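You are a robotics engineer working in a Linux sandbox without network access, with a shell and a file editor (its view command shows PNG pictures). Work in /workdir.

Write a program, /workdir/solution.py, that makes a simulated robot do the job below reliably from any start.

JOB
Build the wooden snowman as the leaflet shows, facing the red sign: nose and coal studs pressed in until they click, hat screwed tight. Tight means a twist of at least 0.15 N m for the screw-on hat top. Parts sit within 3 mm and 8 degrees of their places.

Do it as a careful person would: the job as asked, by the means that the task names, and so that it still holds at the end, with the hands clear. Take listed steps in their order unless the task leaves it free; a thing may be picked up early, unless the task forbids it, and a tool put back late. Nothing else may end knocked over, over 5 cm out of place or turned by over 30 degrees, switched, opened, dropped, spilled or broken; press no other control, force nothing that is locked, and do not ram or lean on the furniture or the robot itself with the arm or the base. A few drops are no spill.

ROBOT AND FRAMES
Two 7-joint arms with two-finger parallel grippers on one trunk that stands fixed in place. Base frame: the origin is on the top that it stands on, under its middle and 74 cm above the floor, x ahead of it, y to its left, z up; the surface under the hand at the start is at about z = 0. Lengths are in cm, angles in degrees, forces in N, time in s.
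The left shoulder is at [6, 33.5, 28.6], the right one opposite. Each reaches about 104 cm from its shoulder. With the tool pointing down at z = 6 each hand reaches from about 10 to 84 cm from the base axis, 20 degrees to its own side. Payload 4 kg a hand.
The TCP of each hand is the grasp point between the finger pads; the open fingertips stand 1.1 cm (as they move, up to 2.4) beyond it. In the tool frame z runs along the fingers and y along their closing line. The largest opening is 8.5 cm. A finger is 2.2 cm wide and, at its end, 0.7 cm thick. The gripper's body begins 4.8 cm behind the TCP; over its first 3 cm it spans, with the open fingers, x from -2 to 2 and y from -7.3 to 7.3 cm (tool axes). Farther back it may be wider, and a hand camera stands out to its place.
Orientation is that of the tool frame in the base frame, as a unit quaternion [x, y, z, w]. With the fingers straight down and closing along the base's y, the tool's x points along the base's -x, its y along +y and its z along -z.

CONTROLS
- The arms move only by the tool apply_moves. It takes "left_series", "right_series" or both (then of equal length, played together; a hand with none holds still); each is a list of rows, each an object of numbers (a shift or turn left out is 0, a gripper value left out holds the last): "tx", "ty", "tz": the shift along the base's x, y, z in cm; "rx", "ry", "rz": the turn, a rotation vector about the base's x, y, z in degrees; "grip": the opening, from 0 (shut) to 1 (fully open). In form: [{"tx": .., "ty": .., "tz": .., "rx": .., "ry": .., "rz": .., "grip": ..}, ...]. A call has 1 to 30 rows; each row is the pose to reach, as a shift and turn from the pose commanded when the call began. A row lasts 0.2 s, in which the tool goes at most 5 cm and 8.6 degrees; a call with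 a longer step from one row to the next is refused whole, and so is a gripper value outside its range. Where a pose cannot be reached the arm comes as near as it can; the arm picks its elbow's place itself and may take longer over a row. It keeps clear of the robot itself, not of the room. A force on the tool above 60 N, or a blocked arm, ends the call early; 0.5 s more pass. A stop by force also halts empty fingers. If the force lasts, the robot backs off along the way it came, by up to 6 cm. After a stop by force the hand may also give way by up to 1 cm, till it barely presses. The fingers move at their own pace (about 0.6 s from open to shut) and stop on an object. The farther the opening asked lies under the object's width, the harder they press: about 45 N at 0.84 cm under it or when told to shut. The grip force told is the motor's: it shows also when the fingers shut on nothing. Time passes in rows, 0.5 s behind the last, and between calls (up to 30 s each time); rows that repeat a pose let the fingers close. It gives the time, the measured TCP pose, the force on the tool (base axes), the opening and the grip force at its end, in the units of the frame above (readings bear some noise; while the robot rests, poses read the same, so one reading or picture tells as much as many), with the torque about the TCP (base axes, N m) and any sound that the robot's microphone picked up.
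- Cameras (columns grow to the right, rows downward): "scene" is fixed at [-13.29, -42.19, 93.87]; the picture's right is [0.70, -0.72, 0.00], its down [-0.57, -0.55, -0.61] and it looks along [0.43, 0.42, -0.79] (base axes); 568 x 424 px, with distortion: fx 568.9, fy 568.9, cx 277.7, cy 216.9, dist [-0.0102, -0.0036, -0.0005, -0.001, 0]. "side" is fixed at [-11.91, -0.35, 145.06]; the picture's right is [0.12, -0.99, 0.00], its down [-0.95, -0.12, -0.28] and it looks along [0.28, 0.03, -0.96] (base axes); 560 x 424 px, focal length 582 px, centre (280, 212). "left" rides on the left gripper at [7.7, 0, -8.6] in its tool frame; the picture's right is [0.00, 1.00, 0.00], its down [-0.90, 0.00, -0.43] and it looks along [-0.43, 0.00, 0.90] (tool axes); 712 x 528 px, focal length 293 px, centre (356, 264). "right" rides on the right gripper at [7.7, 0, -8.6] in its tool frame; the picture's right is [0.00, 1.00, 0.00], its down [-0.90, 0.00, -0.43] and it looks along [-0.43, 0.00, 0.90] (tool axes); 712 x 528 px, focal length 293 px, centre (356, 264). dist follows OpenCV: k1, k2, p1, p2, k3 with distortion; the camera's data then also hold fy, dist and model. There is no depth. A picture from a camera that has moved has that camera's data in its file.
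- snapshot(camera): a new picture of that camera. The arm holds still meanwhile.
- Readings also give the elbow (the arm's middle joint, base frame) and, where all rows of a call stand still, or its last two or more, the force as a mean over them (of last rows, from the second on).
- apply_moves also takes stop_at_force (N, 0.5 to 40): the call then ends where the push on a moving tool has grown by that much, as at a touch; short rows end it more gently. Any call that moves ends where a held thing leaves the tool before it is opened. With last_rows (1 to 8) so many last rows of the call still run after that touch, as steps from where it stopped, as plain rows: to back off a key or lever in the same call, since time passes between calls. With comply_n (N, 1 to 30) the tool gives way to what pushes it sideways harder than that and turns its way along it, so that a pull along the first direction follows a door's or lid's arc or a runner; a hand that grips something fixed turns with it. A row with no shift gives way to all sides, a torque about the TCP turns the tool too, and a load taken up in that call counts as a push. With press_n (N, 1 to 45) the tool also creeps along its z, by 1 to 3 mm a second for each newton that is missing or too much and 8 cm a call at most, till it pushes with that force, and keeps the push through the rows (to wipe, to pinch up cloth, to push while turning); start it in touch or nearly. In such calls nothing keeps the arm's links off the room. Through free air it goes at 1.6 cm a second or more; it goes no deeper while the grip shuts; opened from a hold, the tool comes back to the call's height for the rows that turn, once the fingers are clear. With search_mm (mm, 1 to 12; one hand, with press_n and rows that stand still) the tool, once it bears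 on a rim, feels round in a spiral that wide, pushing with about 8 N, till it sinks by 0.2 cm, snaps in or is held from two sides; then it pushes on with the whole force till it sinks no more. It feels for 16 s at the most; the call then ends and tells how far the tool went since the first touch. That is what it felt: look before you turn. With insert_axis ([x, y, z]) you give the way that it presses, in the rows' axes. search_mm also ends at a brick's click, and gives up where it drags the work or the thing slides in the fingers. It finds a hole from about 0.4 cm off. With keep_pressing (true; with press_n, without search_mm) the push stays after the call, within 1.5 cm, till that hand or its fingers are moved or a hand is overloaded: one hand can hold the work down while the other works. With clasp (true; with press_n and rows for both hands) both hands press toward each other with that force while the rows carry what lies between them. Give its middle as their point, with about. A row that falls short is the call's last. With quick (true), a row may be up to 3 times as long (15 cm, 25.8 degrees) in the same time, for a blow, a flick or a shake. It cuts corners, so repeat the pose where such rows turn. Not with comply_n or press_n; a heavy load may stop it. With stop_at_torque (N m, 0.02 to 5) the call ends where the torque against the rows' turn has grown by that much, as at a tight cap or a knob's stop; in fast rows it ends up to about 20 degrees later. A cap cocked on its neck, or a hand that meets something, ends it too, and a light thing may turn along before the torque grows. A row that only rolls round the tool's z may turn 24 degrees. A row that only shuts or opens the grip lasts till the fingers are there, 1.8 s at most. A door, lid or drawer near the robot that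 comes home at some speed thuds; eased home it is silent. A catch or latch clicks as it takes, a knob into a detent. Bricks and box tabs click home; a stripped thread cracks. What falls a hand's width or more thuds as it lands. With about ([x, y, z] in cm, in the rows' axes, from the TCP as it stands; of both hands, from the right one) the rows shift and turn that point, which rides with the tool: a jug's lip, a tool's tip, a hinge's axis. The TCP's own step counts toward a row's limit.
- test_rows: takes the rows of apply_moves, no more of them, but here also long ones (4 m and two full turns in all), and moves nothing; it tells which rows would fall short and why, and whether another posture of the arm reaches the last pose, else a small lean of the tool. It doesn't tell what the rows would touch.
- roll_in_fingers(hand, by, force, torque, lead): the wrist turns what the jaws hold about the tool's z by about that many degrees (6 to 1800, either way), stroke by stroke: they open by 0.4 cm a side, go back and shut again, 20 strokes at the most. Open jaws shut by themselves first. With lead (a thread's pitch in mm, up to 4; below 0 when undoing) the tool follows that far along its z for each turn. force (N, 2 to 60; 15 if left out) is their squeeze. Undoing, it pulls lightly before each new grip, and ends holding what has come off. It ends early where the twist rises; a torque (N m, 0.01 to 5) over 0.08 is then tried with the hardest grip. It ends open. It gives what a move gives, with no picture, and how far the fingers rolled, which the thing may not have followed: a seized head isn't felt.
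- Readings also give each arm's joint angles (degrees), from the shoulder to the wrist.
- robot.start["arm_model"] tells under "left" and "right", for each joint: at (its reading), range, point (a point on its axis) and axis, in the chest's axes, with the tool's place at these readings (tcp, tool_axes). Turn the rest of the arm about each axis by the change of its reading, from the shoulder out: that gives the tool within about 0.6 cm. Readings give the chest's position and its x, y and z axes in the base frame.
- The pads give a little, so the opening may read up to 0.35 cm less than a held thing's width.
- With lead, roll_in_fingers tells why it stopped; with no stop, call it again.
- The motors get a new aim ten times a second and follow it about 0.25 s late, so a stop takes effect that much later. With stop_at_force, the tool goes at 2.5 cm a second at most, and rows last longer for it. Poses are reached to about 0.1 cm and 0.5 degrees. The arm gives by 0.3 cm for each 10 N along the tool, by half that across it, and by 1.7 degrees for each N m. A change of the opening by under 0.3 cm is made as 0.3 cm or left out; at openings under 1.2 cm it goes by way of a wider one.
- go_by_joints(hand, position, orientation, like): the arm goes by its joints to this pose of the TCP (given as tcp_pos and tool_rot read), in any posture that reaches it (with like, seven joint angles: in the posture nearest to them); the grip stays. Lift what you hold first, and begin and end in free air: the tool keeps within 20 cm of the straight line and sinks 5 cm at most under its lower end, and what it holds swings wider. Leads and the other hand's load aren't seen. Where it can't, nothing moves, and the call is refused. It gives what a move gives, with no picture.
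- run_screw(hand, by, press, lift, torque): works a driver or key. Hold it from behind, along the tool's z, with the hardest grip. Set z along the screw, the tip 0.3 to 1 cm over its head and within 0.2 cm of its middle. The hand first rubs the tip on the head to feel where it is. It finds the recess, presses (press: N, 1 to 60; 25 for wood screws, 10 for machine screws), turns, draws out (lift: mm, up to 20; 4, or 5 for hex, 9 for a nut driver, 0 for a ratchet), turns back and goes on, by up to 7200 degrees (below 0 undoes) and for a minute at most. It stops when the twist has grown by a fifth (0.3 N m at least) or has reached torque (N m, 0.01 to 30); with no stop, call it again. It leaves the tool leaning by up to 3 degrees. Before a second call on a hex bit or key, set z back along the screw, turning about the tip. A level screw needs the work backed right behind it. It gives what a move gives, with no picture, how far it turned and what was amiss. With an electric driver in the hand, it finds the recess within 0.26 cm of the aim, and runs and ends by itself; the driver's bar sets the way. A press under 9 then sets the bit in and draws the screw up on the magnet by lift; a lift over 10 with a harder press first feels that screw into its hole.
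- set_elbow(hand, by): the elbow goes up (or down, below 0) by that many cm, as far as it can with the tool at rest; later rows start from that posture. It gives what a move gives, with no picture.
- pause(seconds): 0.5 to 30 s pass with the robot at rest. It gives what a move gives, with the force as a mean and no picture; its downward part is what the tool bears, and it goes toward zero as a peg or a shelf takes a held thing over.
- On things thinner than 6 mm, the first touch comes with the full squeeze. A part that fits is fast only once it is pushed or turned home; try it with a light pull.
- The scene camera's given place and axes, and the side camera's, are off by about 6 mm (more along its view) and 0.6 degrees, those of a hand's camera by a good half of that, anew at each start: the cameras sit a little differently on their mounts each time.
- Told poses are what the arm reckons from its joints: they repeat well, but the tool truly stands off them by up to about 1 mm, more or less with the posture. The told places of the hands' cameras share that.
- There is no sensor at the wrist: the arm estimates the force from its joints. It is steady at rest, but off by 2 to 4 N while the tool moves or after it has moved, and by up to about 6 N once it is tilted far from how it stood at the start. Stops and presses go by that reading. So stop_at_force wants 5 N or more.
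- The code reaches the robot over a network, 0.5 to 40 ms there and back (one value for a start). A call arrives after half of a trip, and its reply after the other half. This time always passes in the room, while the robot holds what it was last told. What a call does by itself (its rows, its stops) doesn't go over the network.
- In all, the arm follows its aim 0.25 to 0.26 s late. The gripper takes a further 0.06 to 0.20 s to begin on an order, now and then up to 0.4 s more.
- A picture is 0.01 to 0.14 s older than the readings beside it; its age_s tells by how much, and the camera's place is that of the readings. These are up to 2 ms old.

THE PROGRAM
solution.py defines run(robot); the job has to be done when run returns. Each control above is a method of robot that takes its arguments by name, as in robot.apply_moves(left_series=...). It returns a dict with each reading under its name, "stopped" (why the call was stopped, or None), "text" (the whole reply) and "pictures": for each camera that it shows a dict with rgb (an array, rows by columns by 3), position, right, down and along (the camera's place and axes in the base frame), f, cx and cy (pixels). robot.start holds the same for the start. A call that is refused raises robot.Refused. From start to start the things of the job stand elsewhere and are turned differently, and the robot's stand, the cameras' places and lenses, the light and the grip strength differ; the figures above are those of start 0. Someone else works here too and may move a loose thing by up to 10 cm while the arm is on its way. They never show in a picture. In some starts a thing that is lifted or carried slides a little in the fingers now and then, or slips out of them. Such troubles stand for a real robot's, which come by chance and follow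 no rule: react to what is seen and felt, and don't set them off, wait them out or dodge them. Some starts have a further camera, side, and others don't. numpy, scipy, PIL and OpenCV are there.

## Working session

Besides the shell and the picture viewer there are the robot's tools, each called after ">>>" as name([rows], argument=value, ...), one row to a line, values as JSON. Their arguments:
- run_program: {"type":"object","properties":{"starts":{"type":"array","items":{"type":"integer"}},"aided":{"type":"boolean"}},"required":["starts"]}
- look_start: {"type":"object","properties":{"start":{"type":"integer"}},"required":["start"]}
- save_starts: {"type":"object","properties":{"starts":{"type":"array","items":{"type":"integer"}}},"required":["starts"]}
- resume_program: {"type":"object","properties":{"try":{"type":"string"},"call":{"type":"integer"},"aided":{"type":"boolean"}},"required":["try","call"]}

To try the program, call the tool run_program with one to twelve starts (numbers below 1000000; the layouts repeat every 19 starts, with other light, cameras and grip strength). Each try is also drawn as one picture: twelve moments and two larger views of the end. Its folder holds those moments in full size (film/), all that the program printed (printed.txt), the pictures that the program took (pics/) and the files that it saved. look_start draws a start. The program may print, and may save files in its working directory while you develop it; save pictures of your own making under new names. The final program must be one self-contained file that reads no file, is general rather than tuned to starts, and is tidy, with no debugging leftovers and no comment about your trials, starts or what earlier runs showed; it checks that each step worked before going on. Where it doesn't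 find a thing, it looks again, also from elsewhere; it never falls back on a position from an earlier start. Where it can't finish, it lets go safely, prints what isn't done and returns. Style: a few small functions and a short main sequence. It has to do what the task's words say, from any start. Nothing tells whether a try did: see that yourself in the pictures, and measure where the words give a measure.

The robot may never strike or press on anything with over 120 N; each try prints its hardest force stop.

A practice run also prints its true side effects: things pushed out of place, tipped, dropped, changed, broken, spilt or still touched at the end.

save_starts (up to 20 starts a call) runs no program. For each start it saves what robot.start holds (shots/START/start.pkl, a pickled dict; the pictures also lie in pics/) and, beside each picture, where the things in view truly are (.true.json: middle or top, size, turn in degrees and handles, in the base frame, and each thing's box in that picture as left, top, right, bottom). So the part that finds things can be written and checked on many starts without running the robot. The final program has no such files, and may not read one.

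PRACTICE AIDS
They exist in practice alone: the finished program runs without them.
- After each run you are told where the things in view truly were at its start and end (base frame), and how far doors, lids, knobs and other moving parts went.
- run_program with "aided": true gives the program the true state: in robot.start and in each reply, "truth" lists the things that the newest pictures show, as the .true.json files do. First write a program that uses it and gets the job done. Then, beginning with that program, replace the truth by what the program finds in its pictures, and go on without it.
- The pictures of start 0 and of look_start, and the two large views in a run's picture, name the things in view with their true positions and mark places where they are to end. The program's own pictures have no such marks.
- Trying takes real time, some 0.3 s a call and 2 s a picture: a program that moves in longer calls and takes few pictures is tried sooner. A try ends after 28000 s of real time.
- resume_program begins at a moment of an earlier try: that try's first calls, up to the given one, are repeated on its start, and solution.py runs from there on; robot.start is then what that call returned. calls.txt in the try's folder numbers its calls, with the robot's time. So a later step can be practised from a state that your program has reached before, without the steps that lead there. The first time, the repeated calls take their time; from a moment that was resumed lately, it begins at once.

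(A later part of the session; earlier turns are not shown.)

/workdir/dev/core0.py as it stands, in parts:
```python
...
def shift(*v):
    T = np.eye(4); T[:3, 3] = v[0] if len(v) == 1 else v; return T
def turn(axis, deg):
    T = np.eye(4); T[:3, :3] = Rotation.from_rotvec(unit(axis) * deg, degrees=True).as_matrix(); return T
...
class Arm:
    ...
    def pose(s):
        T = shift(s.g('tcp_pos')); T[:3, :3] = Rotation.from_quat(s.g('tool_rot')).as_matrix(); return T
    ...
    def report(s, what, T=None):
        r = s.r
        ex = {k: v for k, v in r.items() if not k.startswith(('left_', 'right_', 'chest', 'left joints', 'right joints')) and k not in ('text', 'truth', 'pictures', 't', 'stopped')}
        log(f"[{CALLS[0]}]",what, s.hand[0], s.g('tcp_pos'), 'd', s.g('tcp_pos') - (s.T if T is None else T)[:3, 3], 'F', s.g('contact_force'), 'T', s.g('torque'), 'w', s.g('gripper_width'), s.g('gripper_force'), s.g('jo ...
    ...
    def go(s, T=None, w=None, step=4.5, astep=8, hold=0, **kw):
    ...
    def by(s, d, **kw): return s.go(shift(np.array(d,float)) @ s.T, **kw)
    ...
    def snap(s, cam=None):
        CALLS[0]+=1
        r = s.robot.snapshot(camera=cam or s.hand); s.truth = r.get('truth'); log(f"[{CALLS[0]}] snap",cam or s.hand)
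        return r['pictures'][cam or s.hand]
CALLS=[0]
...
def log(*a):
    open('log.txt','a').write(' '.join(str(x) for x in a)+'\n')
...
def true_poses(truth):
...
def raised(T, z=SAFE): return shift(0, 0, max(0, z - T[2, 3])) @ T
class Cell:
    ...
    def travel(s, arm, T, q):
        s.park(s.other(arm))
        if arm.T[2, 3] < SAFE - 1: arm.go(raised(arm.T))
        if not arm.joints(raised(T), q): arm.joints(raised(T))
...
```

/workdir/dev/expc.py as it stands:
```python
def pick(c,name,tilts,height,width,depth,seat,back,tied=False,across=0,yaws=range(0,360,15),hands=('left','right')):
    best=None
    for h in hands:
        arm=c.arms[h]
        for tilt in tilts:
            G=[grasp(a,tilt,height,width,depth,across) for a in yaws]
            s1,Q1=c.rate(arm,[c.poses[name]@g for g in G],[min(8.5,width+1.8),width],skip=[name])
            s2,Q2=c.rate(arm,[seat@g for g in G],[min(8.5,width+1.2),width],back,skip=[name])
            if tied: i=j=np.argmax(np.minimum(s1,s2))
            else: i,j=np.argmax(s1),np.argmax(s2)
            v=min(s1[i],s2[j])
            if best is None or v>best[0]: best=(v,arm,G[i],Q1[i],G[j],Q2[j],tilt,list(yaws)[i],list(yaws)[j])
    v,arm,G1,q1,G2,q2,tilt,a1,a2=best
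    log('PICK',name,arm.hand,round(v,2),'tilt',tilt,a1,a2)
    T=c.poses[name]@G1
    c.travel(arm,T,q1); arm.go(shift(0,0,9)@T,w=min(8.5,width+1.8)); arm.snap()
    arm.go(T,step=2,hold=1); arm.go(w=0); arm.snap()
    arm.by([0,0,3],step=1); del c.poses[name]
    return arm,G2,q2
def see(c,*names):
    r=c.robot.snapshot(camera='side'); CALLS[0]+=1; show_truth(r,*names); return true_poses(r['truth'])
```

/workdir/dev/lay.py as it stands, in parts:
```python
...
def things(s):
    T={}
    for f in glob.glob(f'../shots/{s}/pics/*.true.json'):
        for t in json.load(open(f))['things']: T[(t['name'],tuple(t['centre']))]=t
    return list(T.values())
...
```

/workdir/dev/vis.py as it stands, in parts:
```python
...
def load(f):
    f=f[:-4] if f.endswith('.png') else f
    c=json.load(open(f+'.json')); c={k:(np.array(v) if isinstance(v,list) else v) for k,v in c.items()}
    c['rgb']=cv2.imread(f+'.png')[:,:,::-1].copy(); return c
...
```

```bash
cd /workdir; cat dev/exp2.py; echo ------; cat dev/exp3.py; echo -----; cat dev/vis.py dev/mont.py dev/lay.py; ls shots/0 shots/0/pics; cat shots/0/pics/*side.true.json | head -c 3500
```

```text
def hold(c,arm,force=20):
    S=c.poses['stand']
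    tools=[S@turn(Z,a)@shift(-5.6,0,2.2)@lean(0,t)@shift(-np.sign(t)*-1.1*-1,0,-tip(0)) for a in range(0,360,15) for t in (40,-55)]
    tools=[S@turn(Z,a)@shift(-5.6,0,2.3)@lean(0,t)@shift(-np.sign(t)*1.1,0,-tip(0)) for a in range(0,360,15) for t in (40,-55)]
    sc,Q=c.rate(arm,tools,[0],back=Z*0); i=np.argmax(sc); log('hold',sc.round(1),i)
    c.travel(arm,tools[i],Q[i]); arm.go(tools[i],w=0)
    arm.go(press_n=force,insert_axis=[0,0,-1],keep_pressing=True,hold=3)
def run(robot):
    c=Cell(robot,true_poses(robot.start['truth']))
    z=1.8
    for name,tilts,h,w,depth,H,off in (('big',(42,),2.7,5.7,1.4,5.4,.15),('middle',(45,-57),2.25,4.9,1.4,4.5,.25),('scarf',(0,),.45,3.7,.3,.9,.15),('head',(0,),1.85,4.1,1.3,3.7,.2),('brim',(0,),.8,2.5,.3,1.1,.2),('hat',(0,),1.6,2.8,1,2.4,0)):
        S=c.poses['stand']
        seat=S@shift(0,0,z+(.3 if name=='scarf' else 0))
        arm,G,q=pick(c,name,tilts,h,w,depth,seat,Z*0,tied=name in('big','middle','head'),hands=('right',) if name=='hat' else ('left','right'))
        c.travel(arm,seat@G,q)
        arm.go(S@shift(off,0,19.3)@G,hold=1); arm.snap()
        if name=='hat':
            arm.by([0,0,3])
            o=c.other(arm); c.poses['hand']=np.eye(4); BODY['hand']=arm.body(); park=c.park; c.park=lambda a:0
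            hold(c,o); arm.r=o.r
            P=see(c,'stand'); S=P['stand']
            arm.go(S@shift(0,0,18.8)@G); arm.go(press_n=10,search_mm=3,hold=2); see(c,name,'stand'); arm.snap()
            for i in range(3):
                CALLS[0]+=1
                arm.r=robot.roll_in_fingers(hand=arm.hand,by=720,force=15,torque=.22,lead=1.25); arm.report('roll'); arm.T=arm.pose()
                see(c,name,'stand','head','big','middle','brim'); arm.snap()
                if arm.r['fingers rolled']<700: break
            break
        arm.go(S@shift(off,0,18.8)@G)
        arm.go(press_n=8,search_mm=4,insert_axis=[0,0,-1],hold=1); see(c,name,'stand')
        T=arm.pose(); arm.go(shift(0,0,(seat@G)[2,3]-T[2,3]-.1)@T,step=1,stop_at_force=8)
        arm.go(w=w+1.2); arm.go(raised(arm.T))
        P=see(c,name,'stand'); c.poses[name]=P[name]; c.poses['stand']=P['stand']
        z+=H
------
def run(robot):
    c=Cell(robot,true_poses(robot.start['truth'])); t0=time.time()
    S=c.poses['stand']
    for name,tilts,h,w,depth in (('big',(0,),2.7,5.7,1.4),('middle',(0,),2.25,4.9,1.4),('scarf',(0,),.45,3.7,.35),('head',(0,),1.85,4.1,1.3),('brim',(0,),.8,2.5,.33),('hat',(0,),1.6,2.8,1.2),('stud1',(90,),1.5,1.4,.55),('nose',(90,),1.6,1.3,.5),('tree',(0,),2.2,3.1,1),('twig1',(0,),5.1,1.4,1.2),('broom',(0,),7.8,1.6,1.5)):
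        if name not in c.poses: continue
        best=(0,)
        for arm in c.arms.values():
            G=[grasp(a,t,h,w,depth) for a in range(0,360,15) for t in tilts]
            s,Q=c.rate(arm,[c.poses[name]@g for g in G],[min(8.5,w+1.8),w],skip=[name]); i=np.argmax(s)
            if s[i]>best[0]: best=(s[i],arm,G[i],Q[i])
        if best[0]<=0: log('EV',name,'nopick'); continue
        _,arm,G,q=best; T=c.poses[name]@G
        c.travel(arm,T,q); arm.go(shift(0,0,6)@T,w=min(8.5,w+1.8)); arm.go(T,step=2,hold=1); arm.go(w=0)
        W=arm.g('gripper_width'); F=arm.g('gripper_force')
        arm.by([0,0,3],step=1); ev=''
        for k,U in enumerate((raised(T,28),shift(S[0,3]*.5+12-T[0,3],S[1,3]-T[1,3],0)@raised(T,28),raised(T,28),shift(0,0,3)@T)):
            if arm.g('gripper_width')<.2: ev='lost before %d'%k; break
            arm.go(U)
            if arm.g('gripper_width')<.2: ev='lost in %d'%k; break
        if not ev:
            P=true_poses(robot.snapshot(camera=arm.hand)['truth'])
            if name in P:
                D=inv(T)@inv(shift(0,0,3))@P[name]@G
                ev='held d %s rot %s'%(D[:3,3].round(1),Rotation.from_matrix(D[:3,:3]).as_rotvec(degrees=True).round())
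            arm.go(T,step=.5,stop_at_force=8); arm.go(w=w+1.8); arm.go(raised(arm.T))
        else:
            robot.pause(seconds=3); arm.go(raised(arm.T)); r=robot.snapshot(camera='side'); P=true_poses(r['truth']); c.poses.update(P)
            ev+=' '+str([(t['centre'],t['yaw'],t['tilt'],t['foot_top_z']) for t in r['truth'] if NAMES.get(t['name'])==kind(name)])+' from '+str(arm.T[:2,3])
        log('EV',name,arm.hand,W,F,ev)
    log('EV time',time.time()-t0)
-----
import cv2,numpy as np,json
def load(f):
    f=f[:-4] if f.endswith('.png') else f
    c=json.load(open(f+'.json')); c={k:(np.array(v) if isinstance(v,list) else v) for k,v in c.items()}
    c['rgb']=cv2.imread(f+'.png')[:,:,::-1].copy(); return c
def proj(c,P):
    d=np.asarray(P)-c['position']; z=d@c['along']
    return np.stack([c['cx']+c['f']*(d@c['right'])/z,c['cy']+c['f']*(d@c['down'])/z],-1)
def rect(c,o,u,v,ur,vr,s=30,grid=1,gamma=1):
    U,V=np.meshgrid(np.arange(ur[0]*s,ur[1]*s)/s,np.arange(vr[1]*s,vr[0]*s,-1)/s)
    P=np.array(o)+U[...,None]*np.array(u)+V[...,None]*np.array(v)
    m=proj(c,P).astype(np.float32)-.5
    im=cv2.remap(c['rgb'],m[...,0],m[...,1],cv2.INTER_CUBIC)
    im=(255*(im/255.)**gamma).astype(np.uint8); g=im.copy()
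    if grid:
        for a in np.arange(np.ceil(ur[0]),ur[1],grid):
            x=int(round((a-ur[0])*s)); cv2.line(g,(x,0),(x,g.shape[0]),(255,255,0) if a%5==0 else (0,255,255),1)
            if a%1==0: cv2.putText(im,'%d'%a,(x+1,12),0,.4,(255,0,0),1);cv2.putText(g,'%d'%a,(x+1,12),0,.4,(255,0,0),1)
        for a in np.arange(np.ceil(vr[0]),vr[1],grid):
            y=int(round((vr[1]-a)*s)); cv2.line(g,(0,y),(g.shape[1],y),(255,255,0) if a%5==0 else (0,255,255),1)
            if a%1==0: cv2.putText(im,'%d'%a,(1,y-1),0,.4,(255,0,0),1);cv2.putText(g,'%d'%a,(1,y-1),0,.4,(255,0,0),1)
        im=cv2.addWeighted(im,.65,g,.35,0)
    return im
def save(f,im): cv2.imwrite(f,np.ascontiguousarray(im[:,:,::-1]))
import cv2,numpy as np,sys,os
out=sys.argv[1]; cols=int(sys.argv[2]); sc=float(sys.argv[3]); ims=[]
for f in sys.argv[4:]:
    im=cv2.imread(f)
    if not ims: H,W=im.shape[:2]
    im=cv2.resize(im,(int(W*sc),int(H*sc)),interpolation=cv2.INTER_AREA if sc<1 else cv2.INTER_CUBIC)
    cv2.putText(im,os.path.basename(f)[:-4],(5,18),0,.6,(0,255,255),2); ims.append(im)
while len(ims)%cols: ims.append(ims[0]*0)
cv2.imwrite(out,np.vstack([np.hstack(ims[i:i+cols]) for i in range(0,len(ims),cols)]))
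import json,glob,numpy as np,cv2
S=3.6
def things(s):
    T={}
    for f in glob.glob(f'../shots/{s}/pics/*.true.json'):
        for t in json.load(open(f))['things']: T[(t['name'],tuple(t['centre']))]=t
    return list(T.values())
if __name__=='__main__':
  ims=[]
  for s in range(19):
    im=np.full((290,450,3),255,np.uint8)
    px=lambda p:(int(225-p[1]*S),int(255-p[0]*S))
    for c,r in (((6,33),5),((6,-33),5),((0,0),5)): cv2.circle(im,px(c),int(r*S),(150,150,150),-1)
    for t in things(s):
        n=t['name']; c=np.array(t['centre'][:2]); a=np.radians(t['yaw']); u=np.array([np.cos(a),np.sin(a)]); v=np.array([-u[1],u[0]])
        if 'leaflet' in n or 'board' in n:
            w,d=t['size'][0]/2,t['size'][1]/2
            cv2.polylines(im,[np.array([px(c+i*u*w+j*v*d) for i,j in((1,1),(1,-1),(-1,-1),(-1,1))])],True,(0,0,0))
        else:
            col={'stand':(0,150,200),'big':(200,0,0),'middle':(200,100,0),'head':(200,200,0),'scarf':(0,0,255),'brim':(100,0,150),'hat top':(0,0,0),'fir':(0,150,0),'nose':(0,120,255),'stud':(60,60,60)}
            k=[x for x in col if x in n]
            cv2.circle(im,px(c),int(t['size'][0]/2*S+.5),col[k[0]] if k else (120,120,120),-1 if k and k[0] not in('stand','big','middle','head') else 1)
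            if k and k[0] in('stand','big','middle','head'): cv2.line(im,px(c),px(c-v*t['size'][0]*.7),(0,0,255),1)
            if k and k[0] in('nose','stud'): cv2.line(im,px(c),px(c+u*3),col[k[0]],1)
    cv2.putText(im,str(s),(5,20),0,.7,(0,0,255),2); cv2.rectangle(im,(0,0),(449,289),(0,0,0)); ims.append(im)
  ims.append(ims[0]*0)
  cv2.imwrite('lay.png',np.vstack([np.hstack(ims[i*4:i*4+4]) for i in range(5)]))
shots/0:
pics
start.pkl

shots/0/pics:
000_left.json
000_left.png
000_left.true.json
000_right.json
000_right.png
000_right.true.json
000_scene.json
000_scene.png
000_scene.true.json
000_side.json
000_side.png
000_side.true.json
{"time_s": 0.0, "things": [{"name": "snowman stand", "centre": [15.4, -8.4, 9.3], "size": [14.2, 14.2, 18.6], "yaw": 102.0, "tilt": 0, "foot_top_z": [0.0, 18.6], "box": [295, 248, 354, 306]}, {"name": "big snowball", "centre": [26.8, 9.9, 2.7], "size": [5.7, 5.4, 5.7], "yaw": -97.0, "tilt": 90, "foot_top_z": [0.0, 5.4], "box": [246, 212, 269, 234]}, {"name": "middle snowball", "centre": [27.1, 29.1, 2.3], "size": [5.0, 4.5, 4.9], "yaw": -137.0, "tilt": 90, "foot_top_z": [0.0, 4.5], "box": [173, 204, 193, 223]}, {"name": "snowman head", "centre": [39.7, 25.8, 1.9], "size": [4.2, 3.7, 4.1], "yaw": -46.0, "tilt": 90, "foot_top_z": [0.0, 3.7], "box": [196, 162, 212, 178]}, {"name": "knitted scarf ring", "centre": [30.4, 44.7, 0.5], "size": [3.7, 3.7, 0.9], "yaw": -5.0, "tilt": 0, "foot_top_z": [0.0, 0.9], "box": [120, 190, 135, 204]}, {"name": "top hat brim", "centre": [17.3, 7.6, 0.6], "size": [4.5, 4.5, 1.1], "yaw": -154.0, "tilt": 0, "foot_top_z": [0.0, 1.1], "box": [253, 253, 271, 272]}, {"name": "twig arm", "centre": [40.3, -9.9, 3.5], "size": [1.4, 1.4, 6.1], "yaw": 2.0, "tilt": 0, "foot_top_z": [0.4, 6.5], "box": [338, 174, 344, 184]},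 {"name": "twig arm", "centre": [40.5, -14.9, 3.5], "size": [1.4, 1.4, 6.1], "yaw": 2.0, "tilt": 0, "foot_top_z": [0.4, 6.5], "box": [358, 176, 364, 185]}, {"name": "little fir tree", "centre": [30.2, -2.5, 3.6], "size": [3.1, 3.1, 7.1], "yaw": 39.0, "tilt": 0, "foot_top_z": [0.0, 7.1], "box": [301, 210, 314, 222]}, {"name": "toy broom", "centre": [41.0, -25.9, 4.8], "size": [1.6, 1.6, 8.8], "yaw": -88.0, "tilt": 0, "foot_top_z": [0.4, 9.2], "box": [400, 174, 411, 189]}, {"name": "screw-on hat top", "centre": [34.0, 12.4, 1.2], "size": [2.8, 2.8, 2.4], "yaw": -43.0, "tilt": 0, "foot_top_z": [0.0, 2.4], "box": [246, 190, 257, 203]}, {"name": "carrot nose", "centre": [39.4, 17.3, 0.6], "size": [1.3, 1.3, 3.7], "yaw": 86.0, "tilt": 104, "foot_top_z": [-0.5, 1.7], "box": [230, 174, 243, 179]}, {"name": "coal stud", "centre": [36.6, -3.9, 0.7], "size": [1.4, 1.4, 2.0], "yaw": 93.0, "tilt": 90, "foot_top_z": [0.0, 1.4], "box": [311, 192, 319, 198]}, {"name": "coal stud", "centre": [45.8, -32.2, 0.7], "size": [1.4, 1.4, 2.0], "yaw": -94.0, "tilt": 90, "foot_top_z": [0.0, 1.4]}, {"name": "peg board", "centre": [37.9, -18.0, 0.9], "size": [21.0, 10.4, 1.8], "yaw": -88.0, "tilt": 0, "foot_top_z": [0.0, 1.8], "box": [328, 173, 411, 219]}, {"name": "snowman leaflet", "centre": [57.5, 5.5, 13.3], "size": [42.0, 19.3, 26.5], "yaw": -92.0, "tilt": 0, "foot_top_z": [0.0, 26.5], "box": [205, 37, 384, 163]}]}
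```

View /workdir/dev/lay.png

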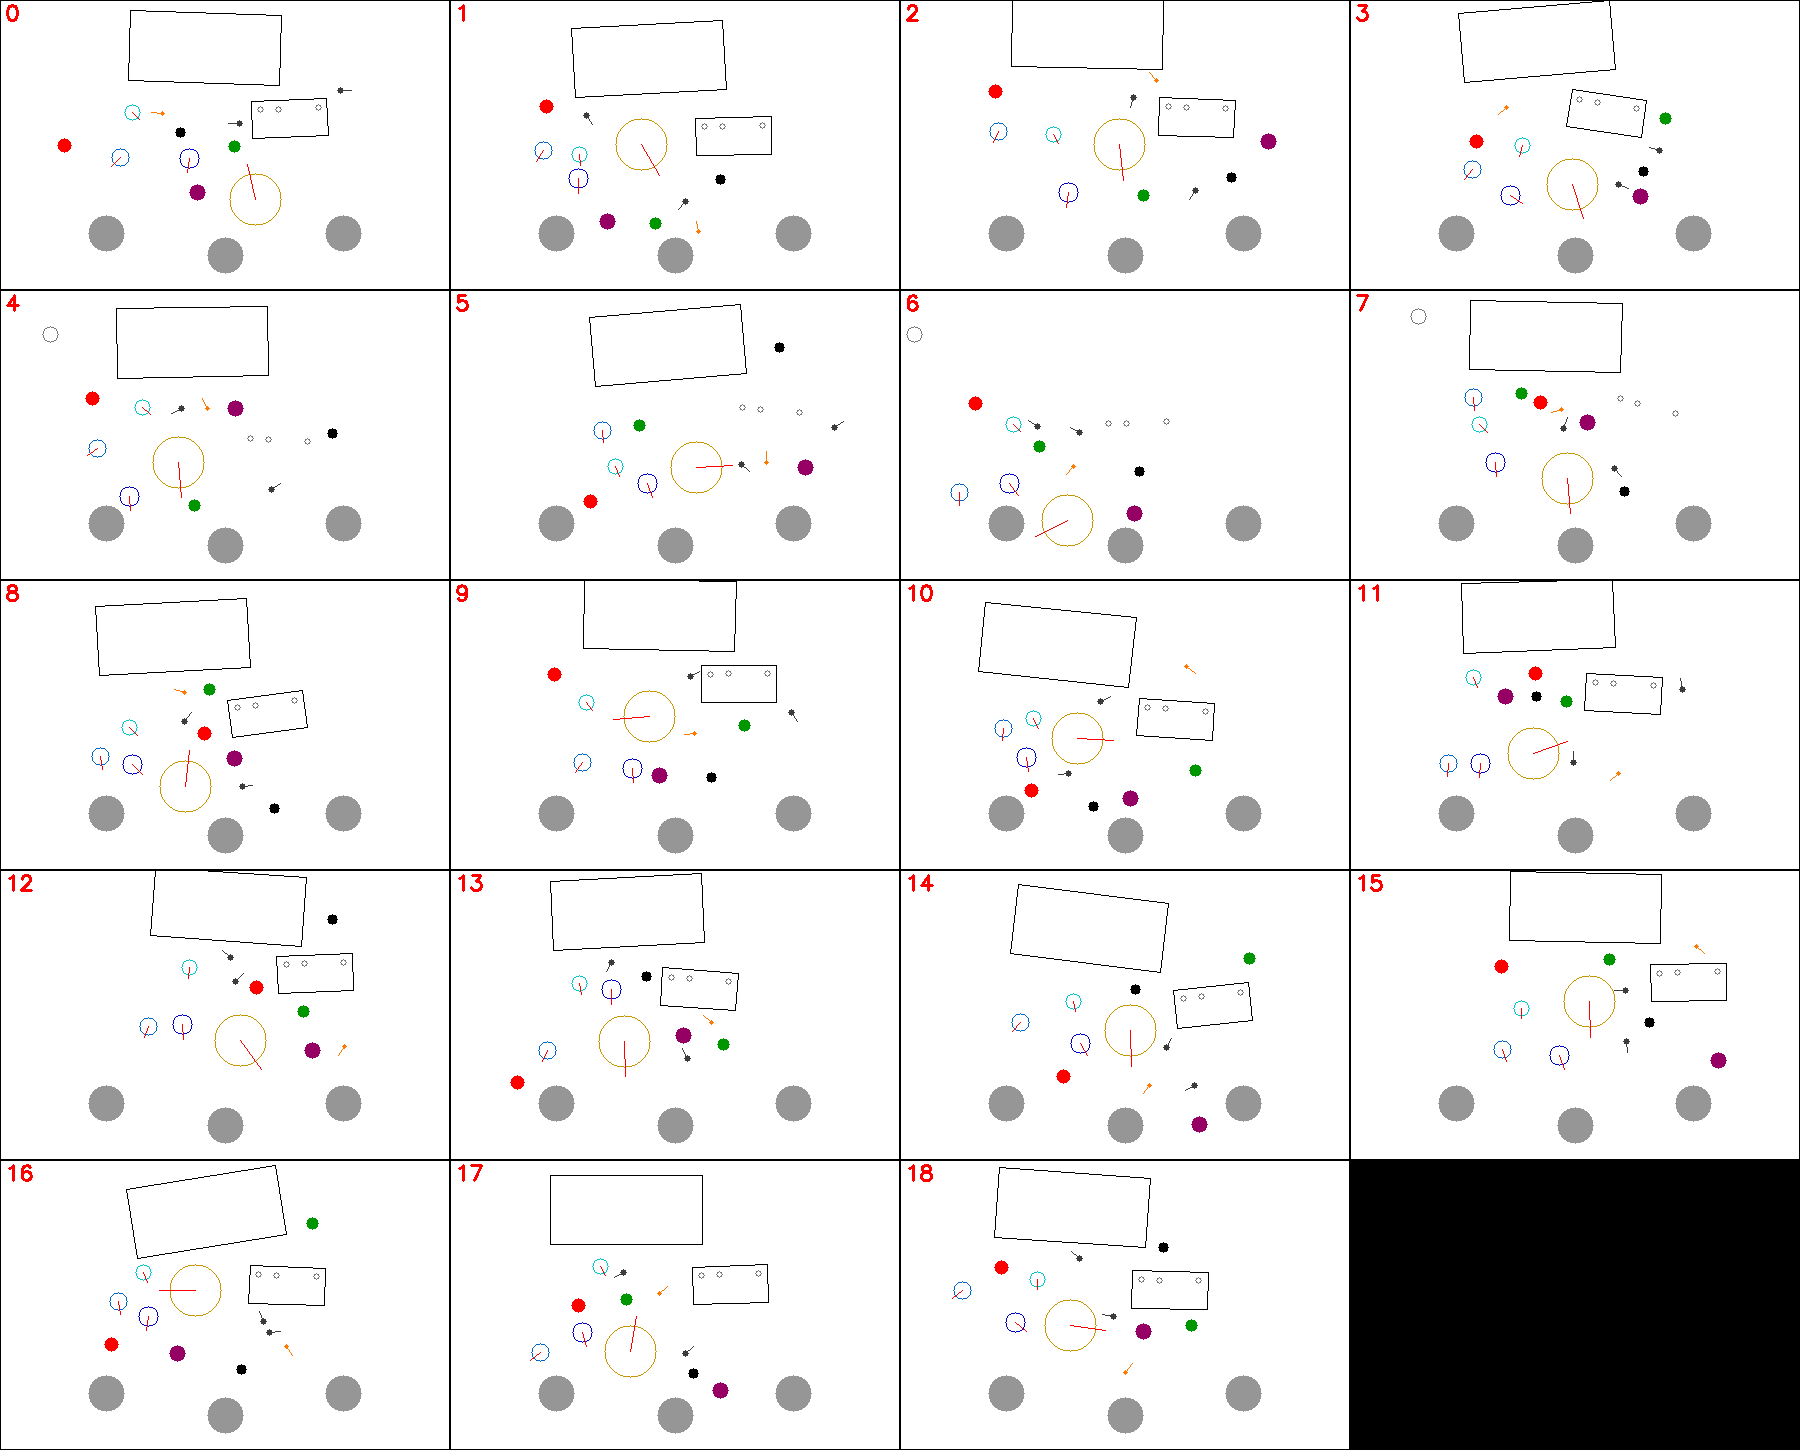

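View /workdir/start0/pics/000_left.png

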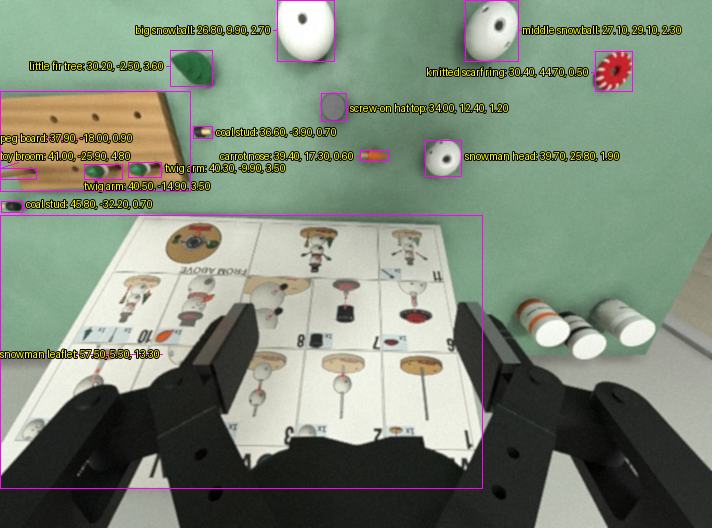

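View /workdir/dev/leaf1.png

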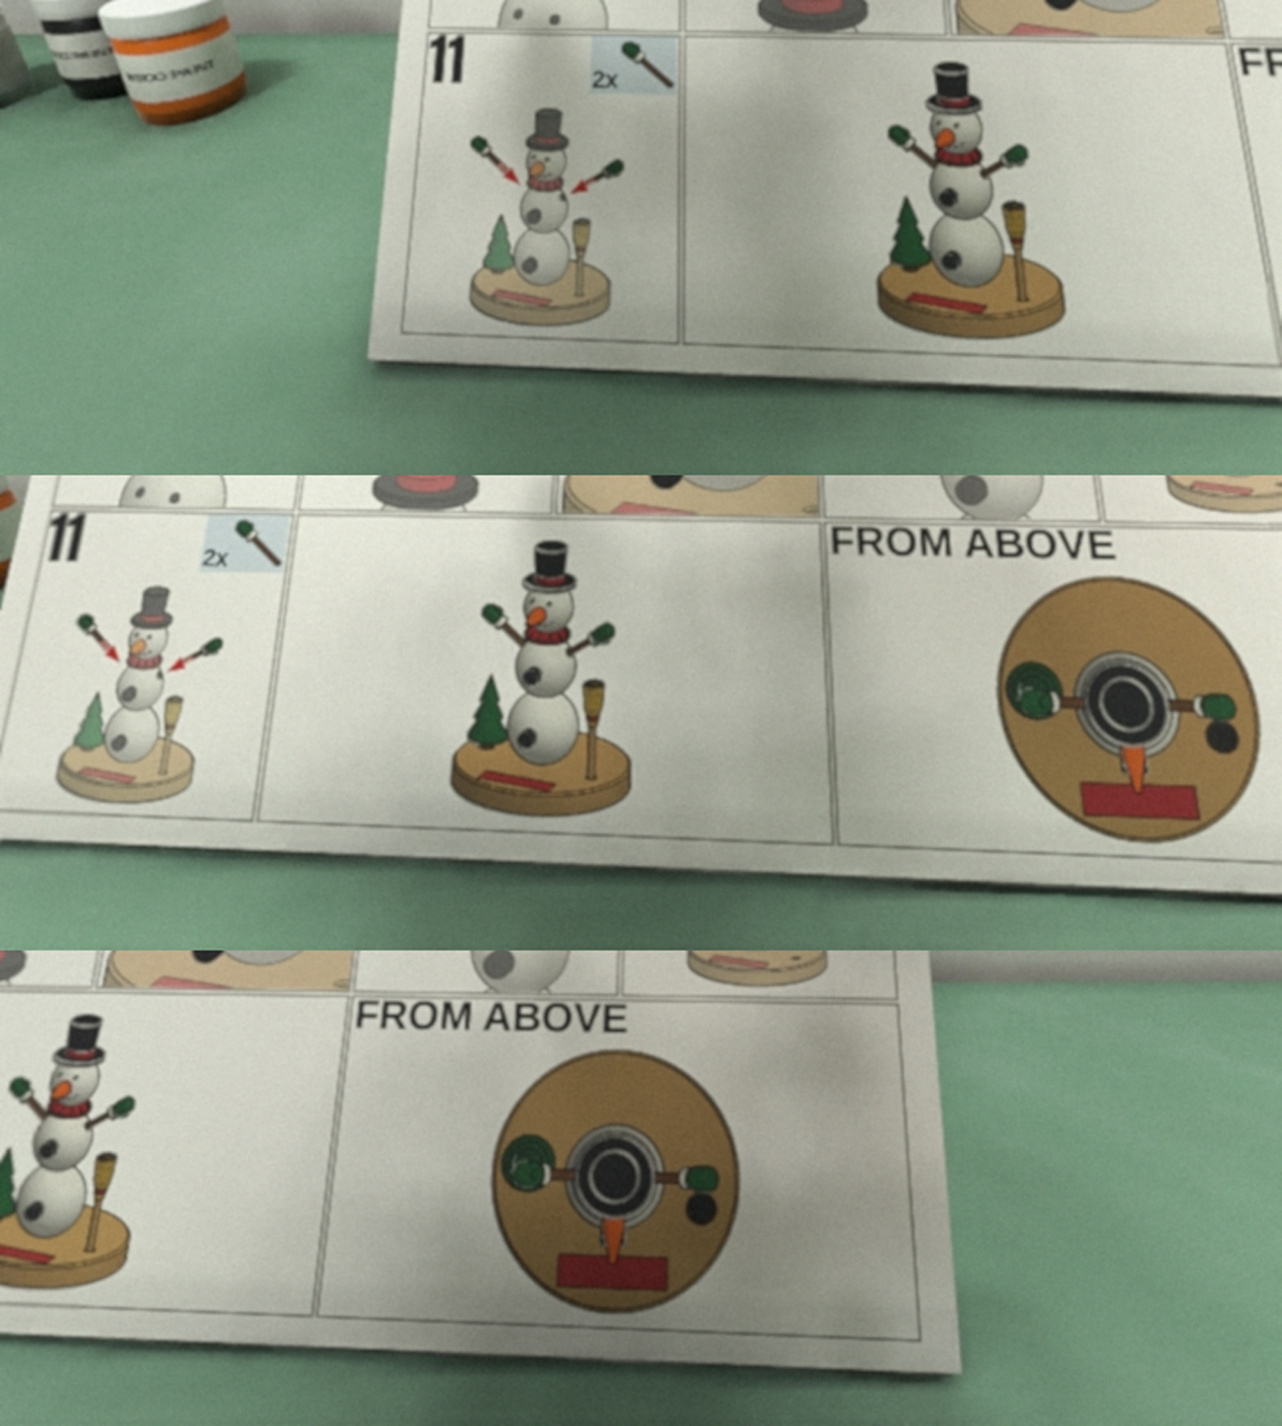

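```bash
cd /workdir/dev; python - <<'E'
from lay import things
for s in (18,10,9):
    print(s,[(t['name'].split()[-1],t['centre'][:2],t['yaw']) for t in things(s)])
import pickle
st=pickle.load(open('../shots/18/start.pkl','rb'))
print(st.keys()); print([ (j['range']) for j in st['arm_model']['left']['joints']] if 'joints' in st['arm_model']['left'] else st['arm_model']['left'])
E
sed -n 1,40p ../runs/005_start0/calls.txt | cut -c1-150
```

```text
18 [('stand', [24.8, 15.2], -7.0), ('snowball', [25.8, 30.4], -41.0), ('snowball', [34.6, 45.2], -139.0), ('head', [37.7, 24.4], -88.0), ('ring', [40.9, 34.3], 34.0), ('brim', [23.2, -5.2], -97.0), ('arm', [37.6, -4.5], -1.0), ('arm', [37.5, -9.5], -1.0), ('tree', [24.9, -18.4], 52.0), ('broom', [37.4, -20.5], -91.0), ('top', [46.6, -10.8], -78.0), ('nose', [11.8, -0.2], -37.0), ('stud', [27.4, 3.3], 78.0), ('stud', [43.4, 12.7], 47.0), ('leaflet', [57.6, 14.5], -94.0), ('board', [34.7, -12.5], -91.0)]
10 [('stand', [26.9, 13.1], -4.0), ('snowball', [21.5, 27.3], -83.0), ('snowball', [29.7, 33.8], -95.0), ('head', [32.3, 25.4], -62.0), ('ring', [12.5, 26.1], -7.0), ('brim', [10.1, -1.6], -41.0), ('arm', [35.4, -6.3], -4.0), ('arm', [35.1, -11.3], -4.0), ('tree', [17.9, -19.5], 63.0), ('broom', [34.3, -22.3], -94.0), ('top', [8.0, 8.8], -165.0), ('nose', [46.7, -17.1], -128.0), ('stud', [37.0, 6.7], -63.0), ('stud', [17.2, 15.6], 95.0), ('leaflet', [52.9, 18.8], -96.0), ('board', [32.1, -14.1], -94.0)]
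9 [('stand', [33.0, 7.2], -174.0), ('snowball', [18.5, 11.8], -85.0), ('snowball', [20.2, 25.7], -126.0), ('head', [36.9, 24.7], -54.0), ('ring', [44.5, 33.6], -110.0), ('brim', [16.6, 4.2], -78.0), ('arm', [44.7, -9.8], 0.0), ('arm', [44.8, -14.8], 0.0), ('tree', [30.4, -19.2], -26.0), ('broom', [44.8, -25.8], -90.0), ('top', [16.0, -10.0], 15.0), ('nose', [28.1, -5.5], 95.0), ('stud', [33.9, -32.3], -142.0), ('stud', [43.9, -4.3], -58.0), ('leaflet', [61.1, 4.2], -91.0), ('board', [42.0, -17.8], -90.0)]
dict_keys(['stopped', 'text', 't', 'left_tcp_pos', 'left_tool_rot', 'left_contact_force', 'left_torque', 'left_gripper_width', 'left_gripper_force', 'left_joint angles', 'left_elbow', 'right_tcp_pos', 'right_tool_rot', 'right_contact_force', 'right_torque', 'right_gripper_width', 'right_gripper_force', 'right_joint angles', 'right_elbow', 'chest position', 'chest axes', 'pictures', 'arm_model'])
{'at': [-31.98, 33.91, -73.14, 84.61, 32.42, 85.22, 139.02], 'range': [[-175.0, 175.0], [-126.0, 126.0], [-175.0, 175.0], [2.0, 145.0], [-175.0, 175.0], [-117.0, 117.0], [-175.0, 175.0]], 'point': [[6.0, 33.0, -12.83], [5.72, 33.46, 0.0], [15.33, 40.21, 17.46], [24.96, 46.0, 35.27], [40.3, 31.95, 33.87], [48.26, 25.02, 32.99], [48.26, 25.01, 16.25]], 'axis': [[0.0, 0.0, -1.0], [-0.5296, 0.8482, 0.0], [0.4732, 0.2954, 0.83], [0.5202, 0.6667, -0.5339], [0.7523, -0.6536, -0.0832], [0.6559, 0.7549, 0.0005], [0.0004, 0.0003, -1.0]], 'slides': [False, False, False, False, False, False, False], 'tcp': [48.26, 25.01, 2.04], 'tool_axes': [[-1.0, 0.0001, -0.0004], [0.0001, 1.0, 0.0003], [0.0004, 0.0003, -1.0]]}
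1 1.9 s apply_moves
2 3.3 s apply_moves
3 4.3 s apply_moves
4 4.3 s snapshot
5 5.0 s apply_moves
6 6.2 s apply_moves
7 7.7 s apply_moves
8 8.4 s apply_moves
9 10.0 s apply_moves
10 12.9 s apply_moves
11 12.9 s snapshot
12 13.7 s apply_moves
13 14.8 s apply_moves
14 16.0 s apply_moves
15 18.9 s apply_moves
16 20.9 s apply_moves
17 22.0 s apply_moves
18 22.1 s snapshot
19 23.2 s apply_moves
20 25.6 s apply_moves
21 26.8 s apply_moves
22 26.8 s snapshot
23 27.9 s apply_moves
24 29.5 s apply_moves
25 30.2 s apply_moves
26 30.2 s snapshot
27 31.0 s apply_moves
28 33.0 s apply_moves
29 34.1 s apply_moves
30 35.4 s apply_moves
31 36.7 s apply_moves
32 36.8 s snapshot
33 38.3 s apply_moves
34 40.2 s apply_moves
35 41.5 s apply_moves
36 41.5 s snapshot
37 42.9 s apply_moves
38 45.4 s apply_moves
39 46.7 s apply_moves
40 46.7 s snapshot
```

```bash
cd /workdir/dev; sed -i 's/s.T = T; s.report(.joints like %s. % (None if like is None else np.round(like).astype(int))); return s.r/s.T = T; s.report("joints like %s" % (None if like is None else np.round(like).astype(int)))\n        if s.r["stopped"]: s.T = s.pose()\n        return s.r/' core0.py
cat > exp4.py <<'E'
def run(robot):
    c=Cell(robot,true_poses(robot.start['truth'])); t0=time.time()
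    c.poses.setdefault('board',shift(34.7,-12.5,0)@turn(Z,-91)); c.poses.setdefault('leaflet',shift(57.6,14.5,0)@turn(Z,-94))
    z=1.8
    for name,tilts,h,w,depth,H in (('big',(42,-57),2.7,5.7,1.4,5.4),('middle',(45,-57),2.25,4.9,1.4,4.5),('scarf',(0,),.45,3.7,.3,.9),('head',(0,),1.85,4.1,1.3,3.7),('brim',(0,),.8,2.5,.3,1.1),('hat',(0,),1.6,2.8,1,2.4)):
        S=c.poses['stand']
        seat=S@shift(0,0,z+(.3 if name=='scarf' else 0))
        arm,G,q=pick(c,name,tilts,h,w,depth,seat,Z*0,tied=name in('big','middle','head'),hands=('right',) if name=='hat' else ('left','right'))
        c.travel(arm,seat@G,q)
        arm.go(S@shift(0,0,19.3)@G,hold=1); arm.snap()
        if name=='hat': break
        arm.go(S@shift(0,0,18.8)@G)
        arm.go(press_n=8,search_mm=4,insert_axis=[0,0,-1],hold=1)
        T=arm.pose(); arm.go(shift(0,0,(seat@G)[2,3]-T[2,3]-.1)@T,step=1,stop_at_force=8)
        arm.go(w=w+1.2); arm.go(raised(arm.T))
        P=see(c,name,'stand'); c.poses[name]=P[name]; c.poses['stand']=P['stand']
        z+=H
    log(time.time()-t0,arm.r['t'])
E
cat core0.py expc.py exp4.py > ../solution.py
```

```text
(no output)
```

>>> run_program(starts=[18], aided=true)

```text
start 18: the program ran to its end; ended at 247 s after 102 calls; force stops 0; side effects: sm hat is still touched; picture: runs/010_start18/film.png
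truly, at the start (base frame, cm): snowman stand middle [24.8, 15.2, 9.3], turned -7.0 degrees; big snowball middle [25.8, 30.4, 2.7], turned -41.0 degrees; middle snowball middle [34.6, 45.2, 2.3], turned -139.0 degrees; snowman head middle [37.7, 24.4, 1.9], turned -88.0 degrees; knitted scarf ring middle [40.9, 34.3, 0.5], turned 34.0 degrees; top hat brim middle [23.2, -5.2, 0.6], turned -97.0 degrees; twig arm middle [37.6, -4.5, 3.5], turned -1.0 degrees; twig arm middle [37.5, -9.5, 3.5], turned -1.0 degrees; little fir tree middle [24.9, -18.4, 3.6], turned 52.0 degrees; toy broom middle [37.4, -20.5, 4.8], turned -91.0 degrees; screw-on hat top middle [46.6, -10.8, 1.2], turned -78.0 degrees; carrot nose middle [11.8, -0.2, 0.6], turned -37.0 degrees; coal stud middle [27.4, 3.3, 0.7], turned 78.0 degrees; coal stud middle [43.4, 12.7, 0.7], turned 47.0 degrees; snowman leaflet middle [57.6, 14.5, 13.3], turned -94.0 degrees; peg board middle [34.7, -12.5, 0.9], turned -91.0 degrees
truly, at the end (base frame, cm): snowman stand middle [25.5, 15.2, 9.3], turned 3.0 degrees; big snowball middle [25.4, 15.2, 4.5], turned 0.0 degrees; middle snowball middle [25.5, 15.2, 9.5], turned -3.0 degrees; snowman head middle [25.5, 15.2, 14.4], turned -6.0 degrees; knitted scarf ring middle [25.4, 15.2, 12.1], turned -13.0 degrees; top hat brim middle [25.5, 15.2, 16.8], turned -75.0 degrees; twig arm middle [37.6, -4.5, 3.5], turned -1.0 degrees; twig arm middle [37.5, -9.5, 3.5], turned -1.0 degrees; little fir tree middle [24.9, -18.4, 3.6], turned 52.0 degrees; toy broom middle [37.4, -20.5, 4.8], turned -91.0 degrees; screw-on hat top middle [25.5, 15.2, 20.5], turned -102.0 degrees; carrot nose middle [11.8, -0.2, 0.6], turned -37.0 degrees; coal stud middle [27.4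, 3.3, 0.7], turned 78.0 degrees; coal stud middle [43.4, 12.7, 0.7], turned 47.0 degrees; snowman leaflet middle [57.6, 14.5, 13.3], turned -94.0 degrees; peg board middle [34.7, -12.5, 0.9], turned -91.0 degrees
```

```bash
cd /workdir; cut -c1-230 runs/010_start18/log.txt | grep -v "snap" | grep -n -E "PICK|truth|search|went|stopped|force|joints" | cut -c1-260 | head -70; tail -2 runs/010_start18/log.txt
```

```text
1:PICK big left 2.8 tilt 42 315 315
3:[2] joints like [-82  -3   0  96   0  87  -8] r [  9.94 -61.99  37.97] d [-0.06  0.01 -0.03] F [-1.1 -0.7  0.4] T [-0.01 -0.04 -0.01] w 8.52 0.1 [-81  -3   1  96   0  87  -8]  
5:[4] joints like [-26  21 -38  98   0 106 -19] l [26.16 30.41 32.04] d [-0.01 -0.02  0.04] F [ 2.   2.3 -1.5] T [-0.14  0.5   0.33] w 8.52 0.0 [-25  21 -36  98   0 105 -18]  
11:[12] joints like [-33  16 -50 107 -22  88 -51] l [25.09 15.47 31.96] d [-0.    0.04 -0.04] F [ 0.7  2.2 -1.4] T [-0.21  0.31  0.15] w 5.71 39.6 [-30  16 -47 106 -22  88 -50]  
18:   truth snowman stand [24.8, 15.2, 9.3] yaw -7.0 tilt 0 [0.0, 18.6] 
19:   truth big snowball [24.8, 15.2, 4.5] yaw -7.0 tilt 90 [1.8, 7.2] 
20:PICK middle left 3.21 tilt -57 150 150
21:[21] joints like [  68   29   65  113   30   73 -118] l [34.69 44.63 32.02] d [-0.02  0.02  0.02] F [-0.7  0.6 -1.2] T [ 0.23 -0.02 -0.07] w 6.95 0.1 [  70   27   66  114   32   74 -118]  
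35:   truth snowman stand [24.8, 15.2, 9.3] yaw -7.0 tilt 0 [0.0, 18.6] 
36:   truth middle snowball [24.8, 15.2, 9.5] yaw -8.0 tilt 90 [7.2, 11.7] 
37:PICK scarf left 1.96 tilt 0 300 15
39:[40] joints like [  52   12   65   98  -11   77 -139] l [40.96 34.25 32.03] d [ 0.06 -0.05  0.03] F [-0.1  0.5 -1.4] T [ 0.04 -0.07 -0.07] w 6.09 0.1 [  52    9   64   99   -8   77 -141]  
45:[48] joints like [  43   -6    0  110    0   76 -141] l [24.8  15.23 32.02] d [0.   0.03 0.02] F [ 1.  -0.3  0.9] T [0.14 0.29 0.09] w 3.81 39.4 [  42   -6   -1  110    0   76 -141]  
48:[52] go l [24.9  16.05 14.44] d [ 0.1   0.85 -6.81] F [ 1.2 -5.9  6.7] T [-0.2  -0.26 -0.01] w 3.81 40.0 [  40    8   -2  135    0   36 -138]  {'the left tool went since the first touch': [0.09, 0.83, 0.32]}
52:   truth snowman stand [25.3, 15.5, 9.3] yaw -3.0 tilt 0 [0.0, 18.6] 
53:   truth knitted scarf ring [25.3, 15.5, 12.2] yaw -15.0 tilt 0 [11.7, 12.6] 
54:PICK head left 2.56 tilt 0 15 15
55:[57] joints like [ 82  11  78 101 -11  77 -19] l [37.69 24.37 31.97] d [-0.01 -0.03 -0.03] F [-0.5 -1.5 -0.8] T [0.18 0.06 0.21] w 4.96 0.1 [ 83   5  75 102  -5  76 -24]  
61:[65] joints like [  42   -6    0  110    0   76 -144] l [25.3  15.49 31.98] d [ 0.   -0.01 -0.02] F [ 1.2  0.7 -1.7] T [0.03 0.14 0.07] w 4.2 39.6 [  41   -6   -1  110    0   76 -144]  
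64:[69] go l [25.49 15.29 15.41] d [ 0.19 -0.21 -6.19] F [-2.9 -3.5  7.1] T [-0.11  0.    0.15] w 4.2 39.1 [  40    8   -2  132    0   40 -145]  {'the left tool went since the first touch': [0.18, -0.16, 0.03]}
68:   truth snowman stand [25.4, 15.2, 9.3] yaw 2.0 tilt 0 [0.0, 18.6] 
69:   truth snowman head [25.5, 15.2, 14.5] yaw -5.0 tilt 90 [12.6, 16.3] 
70:PICK brim left 3.61 tilt 0 0 15
71:[74] joints like [  66   15    0   86    0   79 -149] l [23.12 -5.23 31.97] d [-0.08 -0.03 -0.03] F [-0.4 -0.6 -1.2] T [ 0.23 -0.01  0.08] w 5.29 0.0 [  65   15   -1   86    0   78 -149]  
77:[82] joints like [  43   -6    0  109    0   76 -150] l [25.4  15.29 31.97] d [ 0.    0.09 -0.03] F [-0.2  0.9 -0.2] T [-0.03 -0.09  0.07] w 2.57 39.7 [  40   -6   -2  110    0   76 -149]  
80:[86] go l [25.53 15.29 19.21] d [ 0.13  0.09 -2.5 ] F [-2.8 -0.4  6.4] T [-0.37  0.36  0.11] w 2.57 39.7 [  39    4   -3  127    0   50 -148]  {'the left tool went since the first touch': [0.14, 0.08, 0.02]}
84:   truth snowman stand [25.5, 15.2, 9.3] yaw 3.0 tilt 0 [0.0, 18.6] 
85:   truth top hat brim [25.5, 15.2, 16.8] yaw -75.0 tilt 0 [16.3, 17.4] 
86:PICK hat right 3.52 tilt 0 345 330
87:[91] joints like [-82  -3   0  96   0  87  -8] l [ 9.96 62.   37.99] d [-0.04  0.   -0.01] F [ 0.4  1.1 -1.2] T [ 0.03  0.09 -0.01] w 3.72 0.0 [-73  -3   9  96   0  87  -8]  
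88:[92] joints like [29 21  0 78  0 81 58] r [ 46.59 -10.78  31.97] d [-0.01  0.02 -0.03] F [-0.1 -0.5  0. ] T [0.08 0.05 0.  ] w 8.52 0.1 [27 21 -2 78  0 81 58]  
94:[100] joints like [68 29  0 65  0 86 -5] r [25.47 15.22 32.02] d [-0.03  0.02  0.02] F [ 0.4 -0.1 -0.4] T [0.02 0.17 0.04] w 2.84 39.8 [66 30 -2 65  1 86 -5]  
[102] snap right
366.41575479507446 246.7
```

View /workdir/runs/010_start18/film.png

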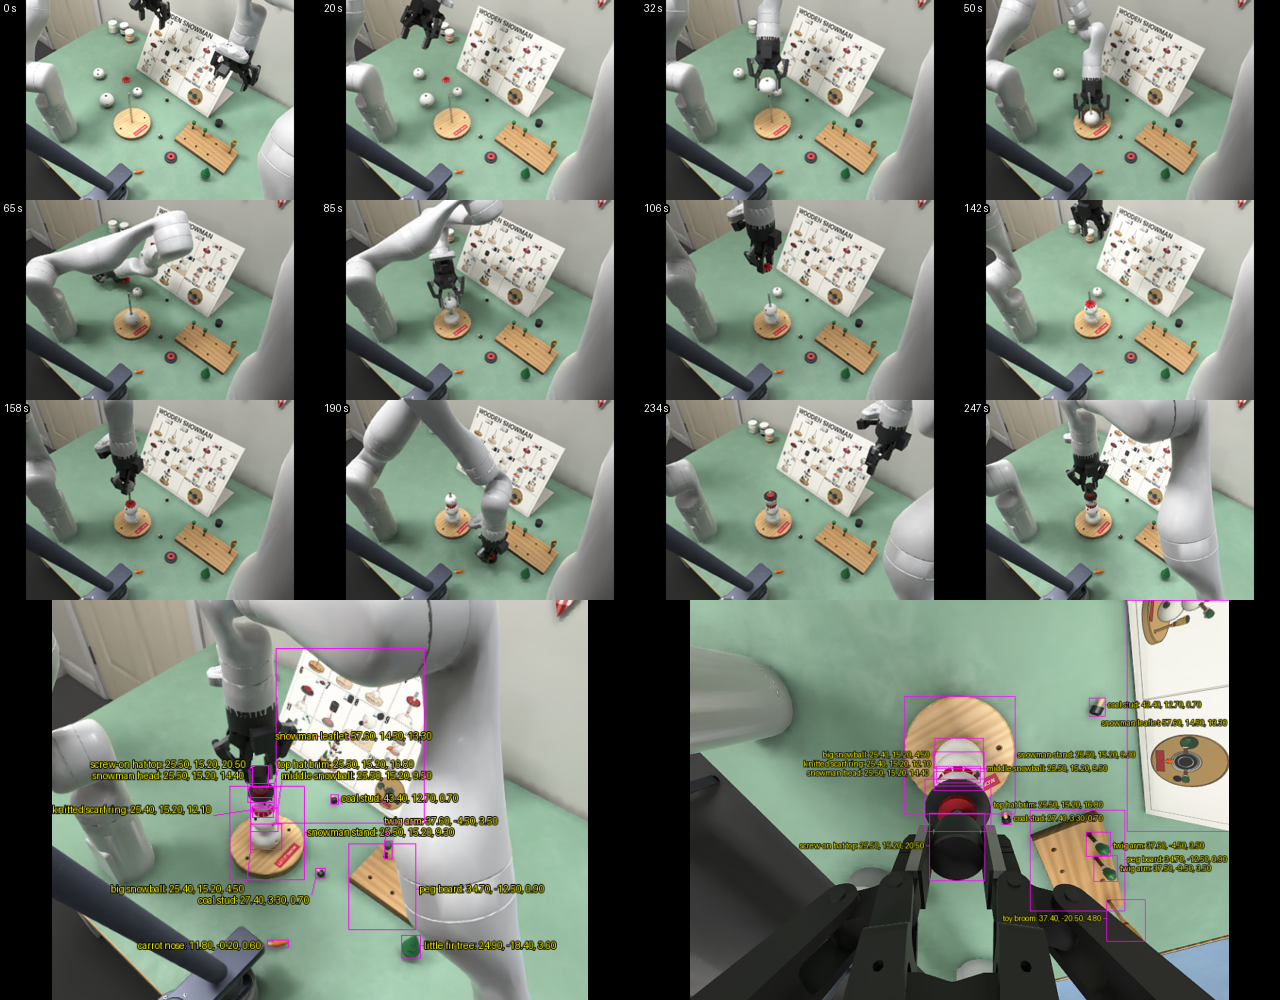

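```bash
cd /workdir/dev; cat > exp5.py <<'E'
def run(robot):
    c=Cell(robot,{}); arm=c.arms['right']
    arm.by([0,0,-2.2],step=.2,stop_at_force=6); log(arm.r['text'][:300])
    see(c,'hat','stand')
    for i in range(7):
        rows=[dict(rz=-20.*k) for k in range(1,8)]
        CALLS[0]+=1
        arm.r=robot.apply_moves(right_series=rows+rows[-1:],press_n=15,stop_at_torque=.2); arm.report('screw'); log(arm.r['text'][:500].replace('\n',' | '))
        arm.T=arm.pose(); see(c,'hat','stand','head','brim')
        if arm.r['stopped']: break
        arm.go(w=4); T=arm.pose(); 
        arm.go(shift(T[:3,3])@turn(Z,140)@shift(-T[:3,3])@T,astep=20); arm.go(w=0)
    arm.snap()
E
cat core0.py expc.py exp5.py > ../solution.py
```

```text
(no output)
```

>>> resume_program(try="010_start18", call=102, aided=true)

```text
refused: call: 1 to 100 in that try
```

```bash
cd /workdir; tail -5 runs/010_start18/calls.txt
```

```text
96 239.7 s apply_moves
97 241.4 s apply_moves
98 245.3 s go_by_joints
99 246.7 s apply_moves
100 246.7 s snapshot
```

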